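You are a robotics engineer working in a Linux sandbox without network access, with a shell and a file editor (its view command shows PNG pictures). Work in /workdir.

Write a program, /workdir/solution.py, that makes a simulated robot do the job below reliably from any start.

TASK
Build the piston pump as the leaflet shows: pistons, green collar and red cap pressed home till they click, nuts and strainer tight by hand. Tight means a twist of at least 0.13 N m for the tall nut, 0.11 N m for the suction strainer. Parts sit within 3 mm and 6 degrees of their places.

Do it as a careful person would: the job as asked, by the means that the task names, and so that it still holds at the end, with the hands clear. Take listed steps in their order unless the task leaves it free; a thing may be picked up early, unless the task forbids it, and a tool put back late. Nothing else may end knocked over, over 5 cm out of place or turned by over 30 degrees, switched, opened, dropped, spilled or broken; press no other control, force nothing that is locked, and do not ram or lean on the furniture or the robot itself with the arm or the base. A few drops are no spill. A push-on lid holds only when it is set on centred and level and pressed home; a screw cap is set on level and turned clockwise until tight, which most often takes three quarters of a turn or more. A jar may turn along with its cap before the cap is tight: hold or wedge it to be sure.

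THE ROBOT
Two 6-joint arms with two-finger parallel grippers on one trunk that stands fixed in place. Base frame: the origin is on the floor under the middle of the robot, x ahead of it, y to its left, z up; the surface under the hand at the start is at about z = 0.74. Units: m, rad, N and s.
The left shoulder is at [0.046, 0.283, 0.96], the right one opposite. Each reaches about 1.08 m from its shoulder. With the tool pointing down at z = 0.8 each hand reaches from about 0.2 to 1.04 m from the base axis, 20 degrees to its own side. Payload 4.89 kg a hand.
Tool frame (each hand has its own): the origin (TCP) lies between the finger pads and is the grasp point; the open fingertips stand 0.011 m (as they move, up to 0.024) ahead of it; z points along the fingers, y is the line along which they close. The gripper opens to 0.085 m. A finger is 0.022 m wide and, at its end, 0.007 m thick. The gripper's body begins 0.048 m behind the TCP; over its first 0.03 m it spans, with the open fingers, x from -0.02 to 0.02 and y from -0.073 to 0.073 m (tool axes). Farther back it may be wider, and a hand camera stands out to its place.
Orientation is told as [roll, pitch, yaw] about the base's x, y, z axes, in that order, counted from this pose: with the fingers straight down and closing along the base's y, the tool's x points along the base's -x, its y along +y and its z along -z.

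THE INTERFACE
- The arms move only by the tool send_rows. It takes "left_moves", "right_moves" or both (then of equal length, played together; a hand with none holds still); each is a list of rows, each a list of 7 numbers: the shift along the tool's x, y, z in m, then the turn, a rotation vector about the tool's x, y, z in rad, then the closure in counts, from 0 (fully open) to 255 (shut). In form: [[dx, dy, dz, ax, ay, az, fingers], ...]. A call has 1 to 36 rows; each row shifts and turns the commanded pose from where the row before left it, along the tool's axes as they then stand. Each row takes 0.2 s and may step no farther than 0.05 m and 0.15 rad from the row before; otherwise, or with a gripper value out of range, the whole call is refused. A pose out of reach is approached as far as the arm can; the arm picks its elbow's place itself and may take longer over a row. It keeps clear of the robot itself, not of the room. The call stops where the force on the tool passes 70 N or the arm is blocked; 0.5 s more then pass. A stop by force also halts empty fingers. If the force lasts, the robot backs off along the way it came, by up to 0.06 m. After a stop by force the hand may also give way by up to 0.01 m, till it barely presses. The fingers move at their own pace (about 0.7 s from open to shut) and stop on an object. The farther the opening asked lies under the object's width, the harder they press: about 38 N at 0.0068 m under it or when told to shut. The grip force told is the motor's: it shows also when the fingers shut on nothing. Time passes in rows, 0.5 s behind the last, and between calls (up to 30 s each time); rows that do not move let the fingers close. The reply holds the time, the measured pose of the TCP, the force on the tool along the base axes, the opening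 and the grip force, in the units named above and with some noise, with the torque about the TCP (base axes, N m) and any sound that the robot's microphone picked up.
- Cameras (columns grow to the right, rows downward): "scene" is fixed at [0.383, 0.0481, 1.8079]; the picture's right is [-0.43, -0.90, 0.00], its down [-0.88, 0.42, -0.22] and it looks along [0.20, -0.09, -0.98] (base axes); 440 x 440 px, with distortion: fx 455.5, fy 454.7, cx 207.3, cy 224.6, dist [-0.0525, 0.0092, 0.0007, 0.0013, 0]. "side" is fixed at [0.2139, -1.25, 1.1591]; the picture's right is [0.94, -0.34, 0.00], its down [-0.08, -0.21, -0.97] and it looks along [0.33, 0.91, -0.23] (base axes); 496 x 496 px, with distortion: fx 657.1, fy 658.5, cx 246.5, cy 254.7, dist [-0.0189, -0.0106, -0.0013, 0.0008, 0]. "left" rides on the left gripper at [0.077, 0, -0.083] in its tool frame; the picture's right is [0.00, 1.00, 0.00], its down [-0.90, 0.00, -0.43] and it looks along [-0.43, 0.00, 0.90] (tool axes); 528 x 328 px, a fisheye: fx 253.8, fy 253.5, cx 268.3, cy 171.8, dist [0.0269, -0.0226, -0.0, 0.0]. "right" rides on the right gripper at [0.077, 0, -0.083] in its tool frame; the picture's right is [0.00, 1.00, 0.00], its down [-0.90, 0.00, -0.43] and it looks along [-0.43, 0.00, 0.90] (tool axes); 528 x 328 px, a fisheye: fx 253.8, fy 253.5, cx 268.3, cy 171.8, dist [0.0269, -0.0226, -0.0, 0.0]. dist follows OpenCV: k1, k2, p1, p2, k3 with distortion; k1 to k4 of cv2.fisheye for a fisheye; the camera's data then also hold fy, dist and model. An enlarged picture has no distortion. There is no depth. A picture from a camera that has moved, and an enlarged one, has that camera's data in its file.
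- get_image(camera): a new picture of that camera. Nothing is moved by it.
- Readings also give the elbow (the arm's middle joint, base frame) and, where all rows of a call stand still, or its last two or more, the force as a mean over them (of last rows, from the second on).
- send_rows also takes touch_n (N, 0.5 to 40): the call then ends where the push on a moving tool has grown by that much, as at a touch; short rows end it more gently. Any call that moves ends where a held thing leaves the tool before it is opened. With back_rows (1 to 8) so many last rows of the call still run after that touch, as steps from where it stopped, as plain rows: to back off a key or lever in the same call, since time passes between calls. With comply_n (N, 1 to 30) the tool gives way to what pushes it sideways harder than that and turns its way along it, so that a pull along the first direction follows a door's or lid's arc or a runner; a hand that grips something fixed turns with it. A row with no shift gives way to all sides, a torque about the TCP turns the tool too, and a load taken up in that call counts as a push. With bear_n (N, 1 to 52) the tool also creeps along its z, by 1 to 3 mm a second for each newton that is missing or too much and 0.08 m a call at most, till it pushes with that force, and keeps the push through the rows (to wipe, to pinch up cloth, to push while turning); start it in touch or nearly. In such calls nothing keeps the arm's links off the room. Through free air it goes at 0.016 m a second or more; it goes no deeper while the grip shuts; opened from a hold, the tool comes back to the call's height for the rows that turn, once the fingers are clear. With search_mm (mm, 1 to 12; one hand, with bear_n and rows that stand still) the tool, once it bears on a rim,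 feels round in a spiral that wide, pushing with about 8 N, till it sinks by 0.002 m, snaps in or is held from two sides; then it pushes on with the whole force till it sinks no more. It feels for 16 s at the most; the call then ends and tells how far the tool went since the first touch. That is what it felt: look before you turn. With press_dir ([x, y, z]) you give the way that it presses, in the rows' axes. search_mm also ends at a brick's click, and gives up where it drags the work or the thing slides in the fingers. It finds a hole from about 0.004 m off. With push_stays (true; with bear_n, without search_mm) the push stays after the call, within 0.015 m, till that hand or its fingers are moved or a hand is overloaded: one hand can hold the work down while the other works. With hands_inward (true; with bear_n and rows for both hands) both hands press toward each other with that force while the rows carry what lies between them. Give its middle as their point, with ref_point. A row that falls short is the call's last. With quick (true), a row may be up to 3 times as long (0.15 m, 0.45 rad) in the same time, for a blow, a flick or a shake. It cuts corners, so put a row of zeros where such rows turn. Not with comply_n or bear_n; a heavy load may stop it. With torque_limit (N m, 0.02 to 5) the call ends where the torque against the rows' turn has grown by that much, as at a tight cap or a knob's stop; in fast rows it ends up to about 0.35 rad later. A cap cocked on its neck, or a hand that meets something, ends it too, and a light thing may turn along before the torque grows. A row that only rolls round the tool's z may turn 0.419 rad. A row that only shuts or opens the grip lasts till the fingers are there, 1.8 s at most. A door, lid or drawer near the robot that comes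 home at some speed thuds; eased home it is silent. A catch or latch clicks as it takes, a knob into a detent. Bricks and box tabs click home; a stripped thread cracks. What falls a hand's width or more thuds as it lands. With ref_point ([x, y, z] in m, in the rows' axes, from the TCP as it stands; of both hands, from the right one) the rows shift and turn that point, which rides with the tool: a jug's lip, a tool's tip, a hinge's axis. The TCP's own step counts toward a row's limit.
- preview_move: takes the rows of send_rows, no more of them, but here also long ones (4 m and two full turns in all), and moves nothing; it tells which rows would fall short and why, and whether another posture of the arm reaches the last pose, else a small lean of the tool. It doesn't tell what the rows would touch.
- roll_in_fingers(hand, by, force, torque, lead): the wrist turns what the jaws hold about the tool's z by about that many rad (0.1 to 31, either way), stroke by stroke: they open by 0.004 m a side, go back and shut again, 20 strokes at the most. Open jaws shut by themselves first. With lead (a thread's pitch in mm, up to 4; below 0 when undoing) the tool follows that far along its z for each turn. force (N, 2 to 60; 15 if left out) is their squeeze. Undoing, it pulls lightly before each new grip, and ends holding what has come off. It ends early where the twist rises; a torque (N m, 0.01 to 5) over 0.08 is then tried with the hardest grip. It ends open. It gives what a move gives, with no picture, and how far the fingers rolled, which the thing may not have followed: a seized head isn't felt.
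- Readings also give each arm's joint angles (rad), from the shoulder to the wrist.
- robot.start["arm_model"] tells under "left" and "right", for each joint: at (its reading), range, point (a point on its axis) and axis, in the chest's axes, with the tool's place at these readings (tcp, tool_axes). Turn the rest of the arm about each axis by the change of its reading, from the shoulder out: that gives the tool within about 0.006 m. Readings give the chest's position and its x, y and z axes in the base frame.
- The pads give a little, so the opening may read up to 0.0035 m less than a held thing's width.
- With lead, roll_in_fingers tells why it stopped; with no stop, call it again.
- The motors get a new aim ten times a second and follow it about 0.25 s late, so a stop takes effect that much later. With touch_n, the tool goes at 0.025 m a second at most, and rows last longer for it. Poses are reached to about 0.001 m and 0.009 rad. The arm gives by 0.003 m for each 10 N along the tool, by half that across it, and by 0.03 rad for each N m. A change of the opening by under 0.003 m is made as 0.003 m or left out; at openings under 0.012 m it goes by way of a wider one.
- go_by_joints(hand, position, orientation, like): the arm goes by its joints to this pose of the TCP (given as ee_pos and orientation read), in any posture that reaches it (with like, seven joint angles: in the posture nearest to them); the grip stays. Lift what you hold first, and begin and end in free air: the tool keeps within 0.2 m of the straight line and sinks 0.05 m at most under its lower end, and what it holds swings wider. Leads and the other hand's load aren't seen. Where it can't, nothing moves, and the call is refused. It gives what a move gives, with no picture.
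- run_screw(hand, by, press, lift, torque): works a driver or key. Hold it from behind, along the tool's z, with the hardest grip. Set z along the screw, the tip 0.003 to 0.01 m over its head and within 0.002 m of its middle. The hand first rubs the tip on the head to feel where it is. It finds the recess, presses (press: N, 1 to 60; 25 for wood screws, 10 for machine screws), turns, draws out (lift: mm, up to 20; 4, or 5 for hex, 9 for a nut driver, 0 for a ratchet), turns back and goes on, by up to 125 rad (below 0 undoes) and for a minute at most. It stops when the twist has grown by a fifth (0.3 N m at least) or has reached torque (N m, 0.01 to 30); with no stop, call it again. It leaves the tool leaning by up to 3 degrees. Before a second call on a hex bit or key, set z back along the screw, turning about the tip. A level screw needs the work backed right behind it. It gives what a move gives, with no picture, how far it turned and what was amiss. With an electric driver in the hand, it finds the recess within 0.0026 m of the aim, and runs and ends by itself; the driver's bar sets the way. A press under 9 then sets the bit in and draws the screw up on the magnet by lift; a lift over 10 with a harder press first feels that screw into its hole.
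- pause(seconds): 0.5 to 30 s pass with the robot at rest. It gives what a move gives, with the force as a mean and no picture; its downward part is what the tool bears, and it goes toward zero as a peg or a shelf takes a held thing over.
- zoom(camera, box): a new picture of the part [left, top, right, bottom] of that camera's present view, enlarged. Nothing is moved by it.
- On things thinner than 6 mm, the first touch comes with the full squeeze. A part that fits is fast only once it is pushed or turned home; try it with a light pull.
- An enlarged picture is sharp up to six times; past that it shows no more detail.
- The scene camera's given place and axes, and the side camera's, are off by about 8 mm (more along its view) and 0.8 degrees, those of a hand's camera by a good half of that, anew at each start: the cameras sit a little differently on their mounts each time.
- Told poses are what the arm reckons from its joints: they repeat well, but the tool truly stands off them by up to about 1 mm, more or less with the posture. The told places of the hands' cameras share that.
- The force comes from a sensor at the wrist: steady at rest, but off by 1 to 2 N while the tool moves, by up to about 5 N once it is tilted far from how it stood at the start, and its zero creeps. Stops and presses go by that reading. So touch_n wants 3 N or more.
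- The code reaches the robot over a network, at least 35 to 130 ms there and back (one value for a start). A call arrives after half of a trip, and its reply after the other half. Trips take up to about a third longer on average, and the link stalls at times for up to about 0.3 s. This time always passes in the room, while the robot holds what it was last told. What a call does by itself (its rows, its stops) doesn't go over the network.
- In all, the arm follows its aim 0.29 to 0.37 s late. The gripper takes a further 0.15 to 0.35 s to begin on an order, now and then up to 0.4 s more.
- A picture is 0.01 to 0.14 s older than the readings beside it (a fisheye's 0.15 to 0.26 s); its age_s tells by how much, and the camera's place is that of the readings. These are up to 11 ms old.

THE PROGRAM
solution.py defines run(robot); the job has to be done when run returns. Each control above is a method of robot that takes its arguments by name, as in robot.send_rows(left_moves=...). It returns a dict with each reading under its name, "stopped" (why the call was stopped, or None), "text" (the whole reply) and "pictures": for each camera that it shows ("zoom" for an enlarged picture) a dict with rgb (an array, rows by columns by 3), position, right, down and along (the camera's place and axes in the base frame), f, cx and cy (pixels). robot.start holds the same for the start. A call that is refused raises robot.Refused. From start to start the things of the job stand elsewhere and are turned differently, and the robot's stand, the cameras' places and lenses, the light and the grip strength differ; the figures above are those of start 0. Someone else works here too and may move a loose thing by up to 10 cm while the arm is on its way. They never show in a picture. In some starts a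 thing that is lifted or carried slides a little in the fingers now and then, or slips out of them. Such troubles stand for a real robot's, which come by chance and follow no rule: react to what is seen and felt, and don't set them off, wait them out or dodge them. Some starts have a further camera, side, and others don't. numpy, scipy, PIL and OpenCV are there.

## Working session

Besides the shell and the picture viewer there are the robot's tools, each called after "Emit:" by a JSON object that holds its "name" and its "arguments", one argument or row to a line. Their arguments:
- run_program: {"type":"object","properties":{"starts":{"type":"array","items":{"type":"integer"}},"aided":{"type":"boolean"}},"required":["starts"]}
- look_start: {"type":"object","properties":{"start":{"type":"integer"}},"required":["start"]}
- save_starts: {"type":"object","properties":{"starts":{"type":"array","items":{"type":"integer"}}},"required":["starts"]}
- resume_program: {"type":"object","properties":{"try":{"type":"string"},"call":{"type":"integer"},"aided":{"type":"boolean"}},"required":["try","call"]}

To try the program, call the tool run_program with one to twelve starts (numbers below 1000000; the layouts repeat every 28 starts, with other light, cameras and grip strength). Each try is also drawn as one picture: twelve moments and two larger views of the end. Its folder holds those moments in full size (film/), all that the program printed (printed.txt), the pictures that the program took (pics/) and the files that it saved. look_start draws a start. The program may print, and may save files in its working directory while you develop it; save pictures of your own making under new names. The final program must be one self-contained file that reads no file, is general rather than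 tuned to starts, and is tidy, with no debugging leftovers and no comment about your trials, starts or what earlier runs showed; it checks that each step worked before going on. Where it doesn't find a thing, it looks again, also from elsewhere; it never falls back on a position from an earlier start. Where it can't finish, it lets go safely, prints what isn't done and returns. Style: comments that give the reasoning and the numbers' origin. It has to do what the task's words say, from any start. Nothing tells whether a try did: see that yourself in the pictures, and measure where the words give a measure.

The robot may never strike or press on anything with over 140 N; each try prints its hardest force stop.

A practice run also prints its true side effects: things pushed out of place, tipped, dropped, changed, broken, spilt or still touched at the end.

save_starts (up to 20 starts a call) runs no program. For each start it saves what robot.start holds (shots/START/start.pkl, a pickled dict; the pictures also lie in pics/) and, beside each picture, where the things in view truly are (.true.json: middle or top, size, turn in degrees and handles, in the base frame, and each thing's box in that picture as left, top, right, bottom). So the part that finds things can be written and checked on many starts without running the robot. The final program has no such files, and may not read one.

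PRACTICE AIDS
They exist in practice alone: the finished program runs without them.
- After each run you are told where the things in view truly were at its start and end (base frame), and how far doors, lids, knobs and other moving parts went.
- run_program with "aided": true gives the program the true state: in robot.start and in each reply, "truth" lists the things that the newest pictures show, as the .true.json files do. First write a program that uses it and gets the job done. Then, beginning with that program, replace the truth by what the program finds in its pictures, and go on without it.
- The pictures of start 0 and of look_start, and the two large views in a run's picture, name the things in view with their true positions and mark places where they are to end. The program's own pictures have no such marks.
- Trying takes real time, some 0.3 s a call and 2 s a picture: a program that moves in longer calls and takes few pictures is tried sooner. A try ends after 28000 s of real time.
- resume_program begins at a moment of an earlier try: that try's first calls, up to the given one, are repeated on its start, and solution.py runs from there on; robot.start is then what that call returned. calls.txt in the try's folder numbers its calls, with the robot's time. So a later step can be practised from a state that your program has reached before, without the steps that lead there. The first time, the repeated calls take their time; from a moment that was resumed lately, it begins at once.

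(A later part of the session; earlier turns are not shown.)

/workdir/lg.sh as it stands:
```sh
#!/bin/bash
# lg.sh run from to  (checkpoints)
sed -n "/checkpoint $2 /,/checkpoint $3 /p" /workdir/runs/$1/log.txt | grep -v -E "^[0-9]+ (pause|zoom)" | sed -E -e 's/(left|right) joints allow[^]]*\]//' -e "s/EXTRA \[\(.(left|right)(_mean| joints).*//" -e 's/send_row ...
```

```bash
cd /workdir && W=250 ./lg.sh 016_start3 4 8 | head -130
```

```text
==== checkpoint 4 call 149 real 287s
150 left=25 c=144 | t279 at[-133.4 666. 311. 0. 0.1 -0.1] err[0.8 0.6 -0.2] F[0.5 0.2 -0.4] Tq[-0.04 0.06 -0.03] w36.7 f0.1 
151 right=1 c=1 | t280 at[-137.7 -435.3 310.5 -0.6 -0.2 0.1] err[0.3 -0. 0.1] F[-0.2 -0.4 0.1] Tq[0.04 -0.04 -0.02] w84.4 f0.1 
152 right=26 c=1 | t287 at[83.9 231.4 121.8 -0.6 -4.3 -0.2] err[1.2 -0.7 -0.4] F[0.8 0.1 0.] Tq[-0.03 0.1 0.] w84.4 f0.2 
 fit@154 piston rack scan 0.83 q 0.93 in housing [109.2 233.9 -0. 0. 0. -0.] in hand [16. 3. -123.5 0.6 4.3 0.2]
155 right=4 c=1 | t290 at[80.7 187.7 65.1 -0.1 -16.9 0.3] err[0.6 -0.2 -0.] F[-0.5 2.2 1.] Tq[-0.32 -0.03 -0.08] w84.4 f0.0 
156 right=1 c=183 | t292 at[80.9 187.7 64.9 -0.1 -16.9 0.3] err[0.7 -0.2 -0.2] F[-0.6 1.8 0.8] Tq[-0.27 -0.06 -0.07] w24.4 f0.1 
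157 right=1 c=183 | t293 at[81.2 187.7 52.9 -0.1 -16.9 0.3] err[1.1 -0.2 -0.2] F[0.3 1.5 1.1] Tq[-0.23 0.06 -0.05] w23.9 f0.1 
158 right=1 c=183 | t294 at[81.1 187.7 52.8 -0.1 -16.9 0.3] err[1. -0.2 -0.3] F[0.4 1.3 1.4] Tq[-0.21 0.08 -0.04] w23.9 f0.0 
159 right=1 c=183 | t295 at[80. 188. 52.8 0. -17.2 -0.3] err[-0.1 0.1 -0.3] F[0.1 1.7 0.6] Tq[-0.22 -0.01 -0.05] w23.9 f0.2 
160 right=6 touch_n=5.0 c=183 | t297 at[80.4 188.1 35.9 -0.1 -17.2 -0.2] err[0.3 0.2 0.8] F[0.2 2.2 0.7] Tq[-0.31 0.02 -0.09] w23.9 f0.1 
161 right=1 c=237 | t298 at[80.4 187.8 35.9 -0.1 -17.1 -0.2] err[0.3 -0.1 0.8] F[0.4 0.5 0.8] Tq[-0.32 0.09 -0.1] w14.1 f21.7 
162 right=6 touch_n=10 c=237 | t300 at[63.4 188. 34.7 -0.1 -17.2 -0.2] err[0.2 0.1 0.5] F[0. 1.2 0.6] Tq[-0.18 -0.01 -0.06] w14.1 f21.4 
163 right=13 c=237 | t303 at[-1.5 -0.2 92.7 0.3 -14. -0.1] err[0.4 -0.2 0.9] F[0.1 1.7 0.5] Tq[-0.24 0.03 -0.03] w14.1 f22.5 
164 right=1 c=237 | t304 at[-2.2 0.2 67.6 -0.1 -14.1 -0.1] err[-0.3 0.2 0.8] F[-0.6 1.1 0.5] Tq[-0.19 -0.08 -0.02] w14.1 f22.2 
165 right=19 touch_n=8 c=237 | t307 at[4.4 -0.2 67.7 -0.1 -14.1 -0.1] err[-11.7 -0.3 0.9] F[-0.1 1.1 0.4] Tq[-0.19 -0.03 -0.05] w14.1 f21.5 || stopped in row 11: TOUCH EXTRA [('stopped in row 11 (right hand)', "the force on the tool changed by as muc
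166 right=5 bear_n=16 press_dir=[-0.97 0. 0.24] c=237 | t309 at[12. -0.6 68. -0.2 -14. -0.1] err[7.6 -0.3 0.3] F[-0.2 -0.1 0.8] Tq[-0.29 0.02 -0.08] w14.1 f21.5 
167 right=5 bear_n=22 press_dir=[-0.97 0. 0.24] c=237 | t311 at[19.4 -0.8 67.3 -0.2 -13. -0.4] err[7.4 -0.2 -0.7] F[-19.2 -4.2 3.] Tq[-0.25 0.25 -0.13] w14.1 f21.8 
168 right=5 bear_n=28 press_dir=[-0.97 0.01 0.23] c=237 | t313 at[19.7 -0.8 67.4 -0.2 -12.6 -0.4] err[0.3 0. 0.1] F[-28.1 -4.5 4.3] Tq[-0.27 0.39 -0.16] w13.7 f21.5 
171 right=1 c=192 | t316 at[18.7 -1.3 67.4 -0.1 -12.7 -0.3] err[-1. -0.5 0.] F[-3.6 -0.6 1.9] Tq[-0.1 -0.14 0.09] w20.8 f0.0 
172 right=2 c=192 | t317 at[27.2 0. 117.4 -0.2 -13.8 0.] err[7.5 0.9 0.] F[0.3 0.8 0.4] Tq[-0.15 0.04 -0.03] w20.8 f0.0 
==== checkpoint 5 call 174 real 343s
175 right=1 c=1 | t320 at[27.4 0.1 117.4 -0.2 -13.8 0.] err[0.2 0.1 -0.] F[0.3 0.7 0.] Tq[-0.12 0.02 -0.02] w84.8 f0.1 
176 right=11 c=1 | t324 at[83.5 233.3 123.7 0.2 -4.7 -0.1] err[-0.9 0.1 0.6] F[0.3 0.3 0.4] Tq[-0.05 0.04 -0.01] w84.8 f0.0 
 fit@178 piston rack scan 0.87 q 0.92 in housing [109.5 233.9 -0. -0. 0. -0.] in hand [15.6 0.6 -125.6 -0.2 4.7 -0.]
179 right=4 c=1 | t326 at[80.6 233.2 65.1 0.2 -16.9 0.1] err[0.2 -0.7 -0.] F[0.2 1.5 0.4] Tq[-0.25 0.04 -0.06] w84.8 f0.0 
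180 right=1 c=183 | t328 at[80.6 233.1 65.2 0.2 -16.9 0.1] err[0.1 -0.6 0.1] F[-0.1 1.5 0.5] Tq[-0.25 0. -0.07] w23.9 f0.0 
181 right=1 c=183 | t329 at[80.6 233.2 53.4 0.3 -17. 0.1] err[0.2 -0.7 0.3] F[-0.9 1.6 0.9] Tq[-0.24 -0.12 -0.04] w23.9 f0.0 
182 right=7 touch_n=5.0 c=183 | t332 at[80.6 233.1 35.3 -0.2 -17. 0.1] err[0.2 -0.8 0.2] F[0.2 1.6 1.] Tq[-0.24 0.04 -0.05] w23.9 f0.0 
183 right=1 c=237 | t333 at[80.6 233.1 35.2 -0.2 -16.9 0.1] err[0.2 -0.8 0.1] F[-0.3 1.6 0.9] Tq[-0.26 -0.01 -0.07] w14.1 f21.4 
184 right=6 touch_n=10 c=237 | t335 at[63.6 233.9 33.8 -0.2 -17. 0.1] err[0.2 0. -0.5] F[-0.1 1.2 0.7] Tq[-0.18 -0.01 -0.05] w14.1 f22.4 
185 right=29 c=237 | t342 at[0.6 -1.5 91.1 120. -14. -0.1] err[-0.4 0.2 -0.7] F[0.6 0.3 -0.1] Tq[-0.07 0.08 0.04] w14.1 f21.5 
186 right=1 c=237 | t342 at[0.9 -1.2 66.3 120. -14. -0.1] err[-0.1 0.5 -0.5] F[0. 0. -0.7] Tq[-0.03 0.01 0.] w14.1 f22.3 
187 right=18 touch_n=8 c=237 | t347 at[-7.4 12.3 67.2 120.1 -13.7 0.] err[0.6 -1.6 0.4] F[2.8 -6. -0.5] Tq[-0.12 0.06 0.02] w14.1 f22.3 
188 right=5 bear_n=16 press_dir=[-0.97 -0. 0.24] c=237 | t349 at[-8.2 13.8 67.9 120. -13.4 -0.1] err[-0.2 -0.1 1.1] F[6.7 -10.8 -0.6] Tq[-0.24 -0.06 0.02] w14.1 f22.4 
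189 right=5 bear_n=22 press_dir=[-0.97 0. 0.23] c=237 | t351 at[-9.7 16.3 67.9 119.8 -12.9 0.] err[-1.5 2.4 0.] F[8.6 -19. -1.2] Tq[-0.48 -0.14 0.04] w14.1 f22.2 || heard: snap EXTRA [('heard', 'snap')]
192 right=1 c=192 | t354 at[-9.8 15.8 68.1 119.8 -13. -0.1] err[-0.1 -0.5 0.2] F[-0.3 -1.9 1.2] Tq[0.03 0.05 -0.03] w20.8 f0.0 
193 right=2 c=192 | t356 at[-13.4 21.7 118. 119.8 -13.6 -0.2] err[-3.7 5.4 0.1] F[-0.6 -0.3 -0.3] Tq[0.03 -0.06 -0.03] w20.8 f0.1 
==== checkpoint 6 call 195 real 395s
196 right=26 c=192 | t363 at[-135.9 -436.6 307.6 -0.1 0.3 0.4] err[2.2 -1.4 -2.7] F[0.3 1.2 -0.3] Tq[-0.2 0.05 -0.02] w20.8 f0.2 
197 left=1 c=1 | t364 at[-133.2 665.6 310.8 0.2 0.1 -0.1] err[0.8 0.1 -0.4] F[0.1 0.3 -0.2] Tq[-0.05 0.04 -0.03] w84.8 f0.1 
198 left=18 c=1 | t369 at[87. 236.6 126.2 0.5 -4.3 -0.2] err[1. -0.4 0.5] F[0. 0.9 0.] Tq[-0.13 0.03 -0.02] w84.8 f0.0 
 fit@200 piston rack scan 0.84 q 0.93 in housing [107.7 234.9 -0. 0. 0. -0.] in hand [10.8 -1.2 -127.3 -0.4 4.3 0.3]
201 left=4 c=1 | t372 at[80.1 280.8 65.8 0.3 -17.1 0.] err[1.5 -0.1 0.6] F[0.3 0.6 0.2] Tq[-0.08 0.08 -0.03] w84.8 f0.0 
202 left=1 c=183 | t374 at[80.1 280.7 65.6 0.3 -17.1 0.] err[1.2 -0.2 0.3] F[0.3 0.9 -0.3] Tq[-0.13 0.06 -0.05] w23.9 f0.1 
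203 left=1 c=183 | t375 at[79.2 281.1 53.2 0.3 -17.1 0.] err[0.6 0.2 0.] F[0.1 0.7 0.] Tq[-0.12 0.04 -0.04] w23.9 f0.0 
204 left=7 touch_n=5.0 c=183 | t377 at[79.1 281. 35. -0.2 -17.1 -0.] err[0.5 0.1 -0.2] F[0.2 0.9 0.4] Tq[-0.14 0.06 -0.04] w23.9 f0.1 
205 left=1 c=237 | t378 at[79. 281. 34.9 -0.2 -17.1 -0.] err[0.4 0.1 -0.3] F[-0.4 0.7 0.1] Tq[-0.16 0.01 -0.06] w14.1 f21.5 
206 left=6 touch_n=10 c=237 | t380 at[63. 280.8 34.1 -0.2 -17.1 -0.] err[1.4 -0. -0.2] F[0.9 0.7 0.2] Tq[-0.09 0.16 -0.06] w14.1 f21.6 
207 left=30 c=237 | t387 at[1.7 1.5 92.1 -120. -14.1 0.] err[0.8 -0.2 0.3] F[0.2 0. 0.1] Tq[0.01 0.02 -0.01] w14.1 f21.3 
208 left=1 c=237 | t388 at[1.7 1.5 67. -120. -14.1 0.] err[0.8 -0.2 0.2] F[0.8 -0.1 -0.2] Tq[0.03 0.13 -0.04] w14.1 f21.2 
209 left=19 touch_n=8 c=237 | t393 at[-6. -11.3 67.1 -120. -13.8 0.] err[2.1 2.6 0.3] F[2.7 5.3 -0.7] Tq[0.01 -0.02 -0.05] w14.1 f21.2 
210 left=5 bear_n=16 press_dir=[-0.97 -0. 0.24] c=237 | t395 at[-7.4 -14.1 67.3 -120. -13.4 0.] err[0.7 -0.2 0.5] F[6.1 10.4 -1.1] Tq[0.17 -0.16 0.] w14.1 f21.8 
211 left=5 bear_n=22 press_dir=[-0.97 -0. 0.23] c=237 | t397 at[-8.9 -16.9 66.7 -119.9 -13. 0.] err[-1.5 -2.8 -0.6] F[10.5 17.2 -0.6] Tq[0.34 -0.27 0.01] w14.1 f20.9 
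212 left=5 bear_n=28 press_dir=[-0.97 -0. 0.23] c=237 | t398 at[-9. -17.3 66.9 -119.8 -12.7 -0.2] err[-0.1 -0.4 0.2] F[11.7 24.5 -0.2] Tq[0.44 -0.24 -0.05] w14.1 f21.6 || heard: snap EXTRA [('heard', 'snap')]
215 left=1 c=192 | t402 at[-9.4 -16.5 66.9 -119.9 -12.8 0.1] err[-0.4 0.8 0.] F[-1.2 2.7 -0.2] Tq[-0.07 -0.01 0.05] w20.4 f0.0 
216 left=2 c=192 | t403 at[-14.6 -25.4 117.5 -119.8 -13.8 -0.1] err[-5.6 -8.1 0.6] F[-0.7 -0.9 -1.1] Tq[0.1 -0.04 -0.03] w20.8 f0.0 
==== checkpoint 7 call 218 real 458s
219 left=1 c=1 | t406 at[-14.1 -25. 117.5 -119.8 -13.9 -0.1] err[0.5 0.4 0.] F[-0.6 -0.5 -0.5] Tq[0.04 -0.05 -0.03] w84.8 f0.0 
220 left=26 c=1 | t412 at[-153. -195.5 145.6 3.4 0. -0.3] err[-0.6 1.1 0.7] F[0.1 0.5 0.1] Tq[-0.07 0.04 -0.03] w84.8 f0.0 
 fit@222 camshaft scan 0.72 q 0.84 in housing [-153.8 -198. 0. 33.8 -0. 0.] in hand [-0.9 -1.4 -145.7 30.6 -0.2 0.3]
223 left=1 c=183 | t416 at[-153. -195.5 145.7 3.3 0. -0.4] err[-0.3 0.5 0.4] F[0.3 0.5 -0.1] Tq[-0.07 0.07 -0.03] w23.9 f0.0 
224 left=2 c=183 | t417 at[-153.4 -197.4 95. 3.7 0.1 -0.2] err[0.4 0.5 0.5] F[0.8 0.3 0.] Tq[-0.06 0.13 -0.02] w23.9 f0.2 
 fit@226 camshaft scan 0.77 q 0.73 in housing [-153.9 -197.8 -0. 33.9 -0. 0.] in hand [-0. 0. -95.4 30.1 -0.2 0.1]
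227 left=9 touch_n=5.0 c=183 | t421 at[-153.8 -197.7 70.8 3.7 0.1 -0.2] err[-0. 0.2 0.3] F[0.1 0.1 -0.1] Tq[-0.02 0.02 -0.02] w23.9 f0.0 
228 left=1 c=237 | t423 at[-153.8 -197.6 70.9 3.7 0.1 -0.2] err[-0. 0.3 0.4] F[-0.1 0.7 -0.3] Tq[-0.08 0. -0.02] w13.7 f22.9 
229 left=30 c=237 | t430 at[0.6 0.1 117.4 -120. 0. -0.2] err[0.6 0.1 0.2] F[-0.3 0.2 -1.2] Tq[-0.01 -0.01 0.01] w13.7 f23.4 
 fit@231 camshaft scan 0.68 q 0.75 in housing [-0.9 -2. 45.5 -89.9 0.1 -0.1] in hand [2.6 0.2 -71.9 30.1 -0. 0.2]
232 left=1 c=237 | t432 at[1.8 1.7 113.5 -120. 0. -0.3] err[0.4 -0.7 0.3] F[-0.1 0.1 -1.] Tq[-0.04 0. -0.01] w13.7 f22.7 
233 left=18 touch_n=8 c=237 | t436 at[1.7 1.3 88.3 -120. 0. -0.2] err[0.3 -1.1 1.1] F[-0.2 0.3 -0.6] Tq[-0.04 -0.02 0.] w13.7 f22.9 
234 left=1 c=192 | t438 at[1.9 2.5 88.2 -120. 0. -0.2] err[0.5 0.1 1.] F[-0.2 -0.2 -0.4] Tq[0.03 0. -0.03] w21.2 f0.1 
235 left=2 c=192 | t439 at[1.6 2.3 132.7 -120. 0. -0.2] err[0.2 -0.1 0.5] F[-0.3 -0.4 -0.7] Tq[0.05 -0.02 -0.04] w21.2 f0.1 
236 left=1 c=1 | t441 at[1.6 2.3 132.6 -120. 0. -0.2] err[0.2 -0.1 0.3] F[-0.4 0. -0.8] Tq[-0.01 -0.04 -0.03] w84.4 f0.1 
237 left=2 c=1 | t442 at[-0.1 0.1 150.5 -120. 0. -0.2] err[-0.1 0.1 0.5] F[-0.3 0.2 -0.3] Tq[-0.01 -0.01 -0.02] w84.4 f0.0 
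 fit@239 camshaft scan 0.78 q 0.81 in housing [0. -0.5 16.5 -90.1 -0. 0.1] in hand [0.3 0.8 -134. 30. -0.2 0.3]
==== checkpoint 8 call 239 real 504s
```

```bash
cd /workdir && W=250 ./lg.sh 018_start3 9 14 | head -130
```

```text
==== checkpoint 9 resumed
260 left=24 c=120 | t483 at[-131.1 666.1 311.9 -0.1 0. 0.] err[3.1 0.7 0.7] F[-0.1 -0.2 -0.5] Tq[0.03 -0.03 0.] w44.7 f0.1 
261 right=24 c=192 | t489 at[-121.2 180.4 87.7 -0.1 0.3 0.4] err[0.7 -0. 0.6] F[0.3 -0.2 0.4] Tq[0.03 0.06 -0.01] w20.8 f0.1 
262 right=1 c=0 | t490 at[-121.2 180.4 87.6 -0.1 0.3 0.4] err[0.4 -0. 0.3] F[0.4 -0.3 0.4] Tq[0.05 0.07 -0.01] w85.3 f0.1 
 fit@264 green collar scan 0.83 q 0.86 in housing [-120.5 181.8 0. 8.1 -0. -0.] in hand [1.3 0.8 -87.6 8.2 -0.3 -0.4]
265 right=1 c=126 | t494 at[-121.2 180.4 87.6 -0.1 0.3 0.4] err[0.4 -0. 0.3] F[0.5 -0.2 0.5] Tq[0.03 0.08 0.] w43.3 f0.2 
266 right=2 c=126 | t495 at[-119.8 181.3 37.8 8.1 0.1 -0.1] err[0.7 -0.5 0.3] F[0.1 0.5 0.] Tq[-0.09 0. 0.02] w43.3 f0.1 
 fit@268 green collar scan 0.73 q 0.71 in housing [-120.4 181.5 0. 8. -0. 0.] in hand [-0.2 0.4 -37.6 -0.1 -0.1 0.1]
269 right=4 touch_n=5.0 c=126 | t498 at[-120.1 181.5 26.4 8.1 0.1 -0.1] err[0.4 -0.3 0.1] F[0. 0.2 -0.2] Tq[-0.03 0. 0.01] w43.3 f0.1 
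270 right=1 c=255 | t500 at[-120.1 181.5 26.4 8.1 0.1 -0.1] err[0.4 -0.3 0.1] F[-0.1 0.1 -0.4] Tq[0. -0.01 0.01] w32.8 f33.7 
271 right=13 c=255 | t503 at[0.7 -0.5 115.7 -0.1 0. -0.3] err[0.4 -0.5 0.3] F[0.8 0.4 -0.4] Tq[-0.07 0.11 0.] w32.8 f33.9 
 fit@273 green collar scan 0.65 q 0.68 in housing [-0.1 -0.9 89.9 -0.1 0.1 -0.2] in hand [-0.3 -0.2 -25.8 -0. 0.1 0.1]
274 right=1 c=255 | t505 at[0.1 -0.6 109.7 -0.1 -0.1 -0.3] err[-0.2 -0.9 -0.1] F[0.2 0.9 0.2] Tq[-0.14 0.02 -0.02] w32.8 f33.7 
275 right=18 touch_n=7 c=255 | t507 at[0.3 0. 104.5 -0.1 -0.1 -0.3] err[0. -0.3 21.7] F[-0.2 0.5 -0.3] Tq[-0.09 -0.02 -0.01] w32.8 f33.7 || stopped in row 7: TOUCH EXTRA [('stopped in row 7 (right hand)', "the force on the tool changed by as much as 
276 right=8 bear_n=9 search_mm=3.5 press_dir=[0. 0. 1.] c=255 | t517 at[1.8 -1.5 83.1 0. 0.3 0.4] err[1.5 -1.5 -21.4] F[-0.7 1.3 0.4] Tq[-0.09 -0.02 -0.01] w32.8 f34.3 || the right tool went since the first touch: [0.0012, -0.0017, 0.0004] / stopped 
277 right=1 c=135 | t518 at[1.6 -1.4 83.1 0. 0.3 0.4] err[-0.2 0.1 0.] F[0. 0.6 0.3] Tq[-0.11 0.01 0.] w39.7 f0.0 
278 right=1 c=135 | t519 at[1.3 -1.6 92.5 0. 0.3 0.4] err[-0.5 -0.1 -0.8] F[-0.3 0.7 -0.1] Tq[-0.11 -0.02 0.] w39.7 f0.0 
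279 right=1 c=135 | t520 at[0.6 0.2 94.4 0. -0.1 -0.2] err[0.6 0.2 0.7] F[-0.3 0.5 0.] Tq[-0.08 -0.05 -0.02] w39.7 f0.1 
280 right=1 c=201 | t521 at[0.6 0.2 94.4 0. -0.1 -0.2] err[0.3 0.1 0.3] F[-0.4 0.3 0.] Tq[-0.05 -0.05 -0.02] w17.6 f0.0 
281 right=17 touch_n=30 c=201 | t525 at[0.8 0.7 88.8 0. 0. -0.2] err[0.5 0.6 19.1] F[0.7 0.2 0.6] Tq[-0.06 0.08 0.01] w17.6 f0.1 || heard: snap / stopped in row 15: TOUCH EXTRA [('heard', 'snap'), ('stopped in row 15 (right hand)', "the force on the 
282 right=1 c=201 | t526 at[-0.3 0. 92.6 0. -0.1 -0.2] err[-0.3 0. -1.1] F[-0.2 0.1 -0.1] Tq[-0.02 -0.04 -0.01] w17.6 f0.1 
283 right=4 c=201 | t528 at[-26.1 -1.3 168.7 -0.5 0.3 0.5] err[-0.2 -1.5 0.9] F[0.4 0. 0.1] Tq[0. 0.08 0.] w17.6 f0.1 
284 right=1 c=0 | t529 at[-25.9 -1.3 168.5 -0.5 0.4 0.5] err[0.1 -0.8 0.2] F[0.4 0.1 0.2] Tq[-0.02 0.08 -0.01] w85.3 f0.0 
 housing moved [0.53 -0.12 0.]
 fit@288 green collar scan 0.79 q 0.74 in housing [0.5 -0.5 55.5 -90.1 0. 0.] in hand [27.7 -0.1 -112.9 -89.7 -0.5 0.4]
==== checkpoint 10 call 288 real 86s
289 right=15 c=0 | t536 at[-61.7 100.7 109.3 74.6 -0.3 0.2] err[-0.1 -0.4 0.2] F[0.3 0.1 0.1] Tq[-0.02 0.03 -0.01] w85.3 f0.0 
 fit@291 transfer tube scan 0.56 q 0.72 in housing [-59.5 102.7 0. -0.4 0. -0.] in hand [2. -1.9 -109.3 -74.9 -0.1 -0.3]
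 fit@291 transfer tube scan 0.22 NONE paint 1.45 in housing [-52.6 90.7 7.5 0. 90. -105.2] in hand [-7.7 -11.7 -101.7 -149. 89.7 -179.7]
292 right=1 c=180 | t539 at[-61.7 100.6 109.3 74.6 -0.3 0.2] err[-0.1 -0.4 0.1] F[0.2 0.2 0.2] Tq[-0.02 0.02 -0.01] w24.8 f0.1 
293 right=2 c=180 | t540 at[-59.7 102.7 60.5 74.6 0.2 0.1] err[-0.2 0.1 0.] F[0.6 0.2 0.8] Tq[-0.05 0.09 -0.01] w24.8 f0.1 
 fit@295 transfer tube scan 0.57 q 0.66 in housing [-59.7 102.5 -0. -0.4 0. -0.] in hand [0.2 0. -60.5 -75. -0.1 0.1]
296 right=9 touch_n=5.0 c=180 | t544 at[-59.4 102.6 36. 74.6 0.1 0.1] err[0.1 -0. 0.5] F[0.1 -0.2 0.5] Tq[0. 0.02 0.01] w24.8 f0.1 
297 right=1 c=255 | t546 at[-59.4 102.6 35.9 74.6 0.1 0.1] err[0.1 -0. 0.4] F[0. -0.1 0.4] Tq[-0.02 0.01 0.01] w14.7 f33.4 
298 right=20 c=255 | t551 at[44.4 -0.1 103.4 0.3 0.2 0.3] err[0.4 -0.1 -0.5] F[0.2 0.6 0.6] Tq[-0.12 0.03 0.] w14.7 f33.7 
 fit@300 transfer tube scan 0.59 q 0.68 in housing [43.8 0.1 68. -75.2 0.2 0.1] in hand [-0.5 0.1 -35.3 -75. -0.2 0.2]
301 right=1 c=255 | t553 at[44.5 -0. 98.2 -0.2 0.2 0.3] err[-0.2 0.1 -0.] F[0.6 0.4 -0.1] Tq[-0.06 0.06 0.02] w14.7 f33.8 
302 right=8 touch_n=7 c=255 | t556 at[45. -0. 88.6 -0.2 0.2 0.3] err[0.3 0.1 1.4] F[-0.1 0.4 4.8] Tq[-0.14 0.1 0.01] w14.7 f33.9 
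303 right=1 c=189 | t557 at[44.8 -0.2 86.7 -0.2 0.2 0.3] err[0.1 -0.1 -0.5] F[0.2 0.5 0.4] Tq[-0.11 0.02 0.02] w21.6 f0.1 
304 right=1 c=189 | t558 at[44.7 -0.2 110.6 -0.2 0.2 0.3] err[0. -0.1 -0.6] F[0.5 0.3 0.] Tq[-0.05 0.09 -0.01] w21.6 f0.0 
305 right=1 c=189 | t559 at[43.5 0.3 110.6 -0.2 0.2 0.3] err[-0.5 0.3 -1.] F[0.6 0.3 -0.2] Tq[-0.05 0.09 -0.02] w21.6 f0.0 
306 right=1 c=255 | t560 at[43.4 0.3 110.6 -0.2 0.2 0.3] err[-0.5 0.2 -0.8] F[0.5 0.3 -0.1] Tq[-0.05 0.1 -0.01] w0.0 f27.0 
307 right=13 touch_n=20 c=255 | t563 at[44.3 0.2 107.2 -0.2 0.2 0.2] err[0.4 0.1 14.2] F[-0.1 0.2 1.7] Tq[-0.1 0.06 0.] w0.0 f27.3 || stopped in row 11: TOUCH EXTRA [('stopped in row 11 (right hand)', "the force on the tool changed by as much as was 
308 right=1 c=255 | t564 at[43.3 -0.4 111.2 -0.1 -0.2 -0.4] err[-0.7 -0.4 -0.4] F[-0.3 0.6 -0.1] Tq[-0.11 -0.02 0.] w0.0 f27.2 
309 right=4 c=255 | t565 at[-25.2 -0.2 168.2 -0.2 -0.1 0.4] err[0.7 -0.4 0.4] F[0. -0.5 0.] Tq[0.07 0.04 -0.01] w0.0 f27.4 
310 right=1 c=0 | t567 at[-25. -0.2 168.1 -0.1 0. 0.3] err[0.5 -0.2 0.1] F[0.2 -0.1 0.] Tq[0.02 0.07 -0.01] w85.3 f0.0 
 housing moved [-0.11 -0.14 -0.05]
 fit@314 transfer tube scan 0.74 q 0.86 in housing [43.5 0.6 53.8 0. -0. -0.1] in hand [68.4 0.2 -114.3 0.1 -0. -0.4]
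==== checkpoint 11 call 314 real 130s
315 right=8 c=0 | t572 at[-198.6 -86.2 110.4 -0.1 -0. -0.] err[-0. -1.4 0.4] F[0.3 0.4 1.1] Tq[-0.06 0.03 0.02] w85.3 f0.1 
 fit@317 transfer tube scan 0.63 q 0.74 in housing [-197.4 -84.5 0. -0.3 0. -0.] in hand [1.2 1.6 -110.4 -0.2 0. -0.]
 fit@317 transfer tube scan 0.23 NONE paint 1.51 in housing [-199. -100.4 7.5 0. 90. -64.6] in hand [-0.4 -14.3 -102.9 0. 90. -64.8]
318 right=1 c=180 | t576 at[-198.6 -86.2 110.4 -0.1 -0. -0.] err[-0. -0.9 0.3] F[0.3 0.4 1.3] Tq[-0.06 0.04 0.01] w25.6 f0.1 
319 right=2 c=180 | t577 at[-197. -84.7 60.9 -0.1 -0. -0.] err[0.4 -0.2 0.4] F[-0.1 0.2 0.2] Tq[-0.06 -0.05 0.02] w25.6 f0.0 
 fit@321 transfer tube scan 0.70 q 0.76 in housing [-197.4 -84.6 0. -0.3 -0. -0.] in hand [-0.2 0.1 -60.9 -0.2 0.1 -0.]
322 right=9 touch_n=5.0 c=180 | t581 at[-197.5 -84.6 35.1 -0.1 -0. -0.] err[-0.1 -0.1 -0.4] F[0.5 0.2 0.6] Tq[-0.05 0.05 0.02] w25.6 f0.1 
323 right=1 c=255 | t582 at[-197.6 -84.6 35.1 -0.1 -0. -0.] err[-0.2 -0.1 -0.4] F[0.2 0.3 0.6] Tq[-0.06 0. 0.02] w14.7 f33.4 
324 right=14 c=255 | t586 at[-22.7 38.3 102.7 -0.1 -0.1 -0.] err[-0.5 0.2 -0.4] F[0.3 0.3 -0.1] Tq[-0.07 0.05 0.01] w14.7 f33.9 
 fit@326 transfer tube scan 0.59 q 0.71 in housing [-22.6 38.3 67.7 -0.3 -0. 0.] in hand [0. -0. -35. -0.2 0. 0.]
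327 right=1 c=255 | t588 at[-21.8 38.3 97.7 -0.1 -0.1 -0.] err[0.2 0.1 -0.3] F[-0.5 0.6 0.8] Tq[-0.11 -0.08 0.01] w14.7 f34.4 
328 right=8 touch_n=7 c=255 | t591 at[-22. 38.2 88. -0.1 -0.1 -0.] err[0. 0. 1.] F[0.3 0.6 3.5] Tq[-0.12 -0.01 0.01] w14.7 f34.1 
329 right=1 c=189 | t592 at[-22.4 38. 86.2 0.4 -0.1 0.1] err[-0.4 -0.2 -0.8] F[0.4 0.3 0.9] Tq[-0.08 0.05 -0.01] w21.6 f0.0 
330 right=1 c=189 | t593 at[-22.1 38.1 110.4 0.4 -0.1 0.1] err[-0.1 -0.1 -0.6] F[-0.1 0.6 0.3] Tq[-0.09 -0.03 0.] w21.6 f0.1 
331 right=1 c=189 | t594 at[-22.2 37.9 111. 0.4 -0.1 -0.] err[-0.2 -0.2 -0.2] F[0.1 0.8 0.] Tq[-0.12 0.01 -0.01] w21.6 f0.1 
332 right=1 c=255 | t596 at[-22.2 37.9 111.1 0.4 -0.1 0.1] err[-0.1 -0.2 -0.1] F[0.1 0.4 0.1] Tq[-0.07 0.03 -0.01] w0.0 f27.2 
333 right=13 touch_n=20 c=255 | t598 at[-21.4 38.5 107.2 0.4 -0. -0.] err[0.7 0.4 14.] F[-0.8 0.3 2.8] Tq[-0.1 -0.04 0.02] w0.0 f27.8 || stopped in row 11: TOUCH EXTRA [('stopped in row 11 (right hand)', "the force on the tool changed by as much as w
334 right=1 c=255 | t600 at[-22.7 37.6 110.5 -0.1 -0.1 -0.] err[-0.7 -0.5 -0.7] F[0.7 1.4 -0.3] Tq[-0.21 0.11 0.] w0.0 f27.4 
335 right=3 c=255 | t601 at[-25.4 0. 168. -0.1 -0.1 0.1] err[0.5 -0.2 0.2] F[0. 0.2 0.] Tq[-0.05 0.02 -0.01] w0.0 f27.8 
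336 right=1 c=0 | t603 at[-25.3 0. 167.9 -0.1 0.3 0.1] err[0.3 -0.1 -0.] F[0.7 1.1 0.] Tq[-0.16 0.11 -0.01] w84.8 f0.1 
 housing moved [0.23 -0.23 0.01]
 fit@340 transfer tube scan 0.77 q 0.85 in housing [-22.5 38.1 53.8 120. -0.1 -0.1] in hand [3.5 37.8 -114.2 120.2 0.1 -0.3]
==== checkpoint 12 call 340 real 176s
341 right=7 c=0 | t608 at[-164.9 -87.7 110.8 -0.2 0.3 0.1] err[0.1 0.8 0.8] F[0. 0.8 -0.2] Tq[-0.11 0.01 0.] w84.8 f0.1 
 fit@343 transfer tube scan 0.65 q 0.77 in housing [-164. -88.2 0. -0.3 -0. -0.] in hand [1.5 -0.7 -110.9 -0.2 -0.3 -0.1]
 fit@343 transfer tube scan 0.22 NONE paint 1.54 in housing [-155.1 -101. 7.5 0. 90. -105.2] in hand [10.4 -13.4 -103.3 -11.3 89.7 -116.7]
344 right=1 c=180 | t611 at[-165. -88.1 110.9 -0.3 0.3 0.1] err[-0. 0.1 0.6] F[0.2 0.5 -0.4] Tq[-0.09 0.05 0.03] w25.2 f0.1 
345 right=2 c=180 | t612 at[-164.6 -88. 61.1 -0.3 0.3 0.1] err[-0.6 0.3 0.6] F[0.2 1.2 0.6] Tq[-0.19 0.03 0.] w25.2 f0.0 
346 right=1 c=180 | t613 at[-164.6 -88.1 61.2 -0.3 0.3 0.1] err[-0.6 0.2 0.7] F[0.4 1.1 0.6] Tq[-0.17 0.05 0.] w25.2 f0.1 
347 right=1 c=180 | t614 at[-163.6 -88. 60.4 -0.3 -0.2 -0.] err[0.4 0.3 -0.1] F[-0.4 0.3 0.3] Tq[-0.05 -0.06 -0.01] w25.2 f0.1 
 fit@349 transfer tube scan 0.72 q 0.79 in housing [-164.2 -88.4 0. -0.3 -0. -0.] in hand [-0.6 -0.5 -60.3 0. 0.2 0.]
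350 right=9 touch_n=5.0 c=180 | t618 at[-163.8 -88.2 35.5 -0.3 -0.2 -0.] err[0.2 0.1 0.] F[-0.1 1.1 -0.5] Tq[-0.16 -0.01 0.02] w25.2 f0.0 
351 right=1 c=255 | t620 at[-163.8 -88.3 35.4 -0.3 -0.2 -0.] err[0.2 -0. -0.1] F[0.1 1.1 -0.2] Tq[-0.18 0.02 0.02] w14.7 f33.4 
352 right=12 c=255 | t623 at[-21.2 -38.8 103. -0.3 -0.2 -0.1] err[0.6 -0.7 -0.4] F[0.3 1. -0.4] Tq[-0.16 0.05 0.01] w14.7 f34.2 
 fit@354 transfer tube scan 0.59 q 0.72 in housing [-21.9 -39.1 67.3 -0.3 0.5 -0.1] in hand [-0.6 -0.1 -35.7 0. 0.7 -0.]
355 right=1 c=255 | t625 at[-22.3 -38. 98.3 0.2 -0.7 -0.3] err[-0.5 0. -0.4] F[0. 0.4 0.3] Tq[-0.09 0.01 0.] w14.7 f33.7 
356 right=8 touch_n=7 c=255 | t628 at[-22. -38.1 88.3 0.2 -0.7 -0.2] err[-0.2 -0.1 0.6] F[0.1 1.5 1.7] Tq[-0.22 0.01 0.02] w14.7 f33.8 || stopped in row 8: TOUCH EXTRA [('stopped in row 8 (right hand)', "the force on the tool changed by as much as wa
357 right=1 c=189 | t629 at[-22.1 -38.1 88.3 -0.3 -0.7 -0.2] err[-0.1 0. 0.] F[0.7 1. 0.8] Tq[-0.17 0.11 0.01] w21.6 f0.0 
358 right=1 c=189 | t630 at[-21.8 -38.2 112.6 -0.3 -0.7 -0.2] err[0.2 -0.1 0.3] F[0.6 0.9 0.5] Tq[-0.13 0.1 0.] w21.6 f0.1 
359 right=1 c=189 | t631 at[-21.6 -38.2 110.9 -0.3 -0.2 -0.1] err[0.4 -0.1 0.1] F[0.6 0.2 0.7] Tq[-0.05 0.07 -0.01] w21.6 f0.0 
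360 right=1 c=255 | t632 at[-21.6 -38.2 110.9 -0.3 0.3 -0.] err[0.2 -0. 0.] F[0.9 0.4 0.3] Tq[-0.08 0.13 -0.01] w0.0 f27.7 
361 right=12 touch_n=20 c=255 | t635 at[-20.9 -37.9 107.3 -0.3 0.3 -0.] err[0.9 0.3 14.1] F[-0.5 0.4 1.6] Tq[-0.12 -0.04 0.] w0.0 f26.5 || stopped in row 10: TOUCH EXTRA [('stopped in row 10 (right hand)', "the force on the tool changed by as much as
362 right=1 c=255 | t636 at[-23.4 -38.8 110.3 -0.3 -0.3 0.4] err[-1.4 -0.7 -0.5] F[1. 1. 0.2] Tq[-0.16 0.15 0.] w0.0 f27.6 
363 right=3 c=255 | t638 at[-25.8 0.9 167.9 -0.3 -0.2 -0.2] err[0. 0.7 0.1] F[0.2 1.1 -0.1] Tq[-0.17 0.02 0.01] w0.0 f27.1 
364 right=1 c=0 | t639 at[-25.7 0.8 167.9 -0.3 -0.2 -0.1] err[0.1 0.2 0.] F[0.5 0.6 -0.1] Tq[-0.11 0.07 0.] w85.3 f0.1 
 housing moved [-0.29 0.08 -0.]
 fit@368 transfer tube scan 0.81 q 0.76 in housing [-23. -37.7 55.9 -120. -0. 0.1] in hand [2.4 -38.1 -112.1 -119.7 -0. -0.1]
==== checkpoint 13 call 368 real 217s
369 right=16 c=0 | t646 at[125.1 -373.1 178.7 4.1 0.3 -0.2] err[2.2 1.2 0.7] F[-0.3 0.2 0.3] Tq[-0.06 -0.03 0.] w85.3 f0.0 
 fit@371 collector ring scan 0.86 q 0.91 in housing [123.3 -374.8 -0. 7.7 0. -0.] in hand [-1.2 -0.9 -178.8 3.8 -0.2 0.2]
372 right=1 c=101 | t649 at[125. -373.1 178.8 4. 0.2 -0.2] err[1.4 0.8 0.6] F[-0.6 0.3 0.2] Tq[-0.07 -0.06 0.] w51.2 f0.0 
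373 right=5 c=101 | t651 at[127.2 -419.2 57.6 4. 0. -0.1] err[0.9 0.8 0.1] F[0.4 0.5 0.9] Tq[-0.08 0.05 0.02] w51.2 f0.1 
374 right=1 c=101 | t652 at[127.1 -419.5 57.8 4. 0. -0.1] err[0.8 0.5 0.3] F[0.5 0.6 1.1] Tq[-0.1 0.07 0.01] w51.2 f0.1 
375 right=1 c=101 | t653 at[127.1 -419.4 57.8 4. 0. -0.1] err[0.8 0.6 0.3] F[0.6 0.8 1.] Tq[-0.14 0.09 0.02] w51.2 f0.1 
378 right=11 touch_n=5.0 c=101 | t657 at[126.4 -419.8 24.6 3.5 0. -0.1] err[0.1 0.2 -0.4] F[0.2 0.1 0.1] Tq[-0.03 0.03 0.01] w51.2 f0.1 
379 right=1 c=255 | t659 at[126.3 -420. 24.7 3.5 -0.1 -0.] err[-0. -0. -0.3] F[-0.5 0.4 0.2] Tq[-0.24 -0.13 0.01] w40.7 f33.6 
380 right=21 c=255 | t664 at[-1.9 -44.7 133. -4.4 -0.1 0.2] err[1.3 0.5 1.3] F[0.2 0.5 -3.7] Tq[-0.27 0.03 0.01] w40.7 f34.0 
383 right=1 c=255 | t667 at[-1.7 -45.1 127.2 -4.4 -0. 0.2] err[1.4 -0.5 0.1] F[-0.2 1. -3.1] Tq[-0.34 -0.01 0.] w40.7 f33.7 
384 right=1 c=255 | t668 at[-3.1 -44.9 126.9 -4.4 -0.5 -0.2] err[-0. -0.4 -0.2] F[0.5 1. -3.] Tq[-0.32 0.07 0.] w40.7 f34.3 
385 right=19 touch_n=7 c=255 | t672 at[-3. -45.2 100. -4.4 -0.4 -0.] err[0.1 -0.7 0.9] F[-0.3 -0.5 -0.2] Tq[-0.2 0.14 0.] w40.7 f33.9 
386 right=1 c=110 | t674 at[-2.6 -43.8 98.8 -4.4 -0.4 -0.] err[0.5 0.7 -0.3] F[-0.1 1.1 0.9] Tq[-0.18 0. 0.01] w48.7 f0.0 
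387 right=2 c=110 | t675 at[-2.8 -44.4 130.3 -4.4 -0.5 -0.] err[0.3 0.1 -0.3] F[0.5 1. -0.5] Tq[-0.13 0.07 0.] w48.7 f0.0 
388 right=2 c=110 | t676 at[0.2 -0.1 108.7 -0.2 0.1 -0.2] err[0.2 -0.1 -0.8] F[-0.1 0.5 0.7] Tq[-0.11 -0.03 -0.01] w48.7 f0.1 
389 right=1 c=69 | t678 at[0.3 -0.2 108.8 -0.2 0.1 -0.2] err[0.2 -0.1 -0.5] F[-0.1 0.6 0.5] Tq[-0.12 -0.03 -0.01] w61.5 f0.0 
390 right=16 touch_n=30 c=69 | t681 at[0.5 1. 106.1 -0. -0.1 -0.] err[0.4 1.1 19.7] F[0.2 0.9 2.5] Tq[-0.11 -0.01 -0.02] w60.1 f0.0 || stopped in row 13: TOUCH EXTRA [('stopped in row 13 (right hand)', "the force on the tool changed by as much as was
391 right=1 c=69 | t683 at[0.1 -1.2 108.9 -0.6 -0.1 -0.] err[0.1 -1.2 -0.6] F[0. 1.1 0.7] Tq[-0.16 0. 0.] w62.8 f0.0 
392 right=3 c=69 | t684 at[-26.5 0.3 167.7 -0.6 -0.2 -0.] err[-0.7 0.1 -0.1] F[0. 0.9 0.9] Tq[-0.12 0.03 -0.02] w62.8 f0.1 
393 right=1 c=0 | t686 at[-26.3 0.3 167.8 -0.6 0.4 0.1] err[-0.1 0. 0.] F[0.2 0.4 0.7] Tq[-0.06 0.04 -0.02] w85.3 f0.0 
 housing moved NOT FOUND
 fit@397 collector ring scan 0.80 q 0.79 in housing [1. 0. 74. 0.1 0.1 0.] in hand [28. -0.4 -93.6 0.6 -0.3 -0.2]
==== checkpoint 14 call 397 real 291s
```

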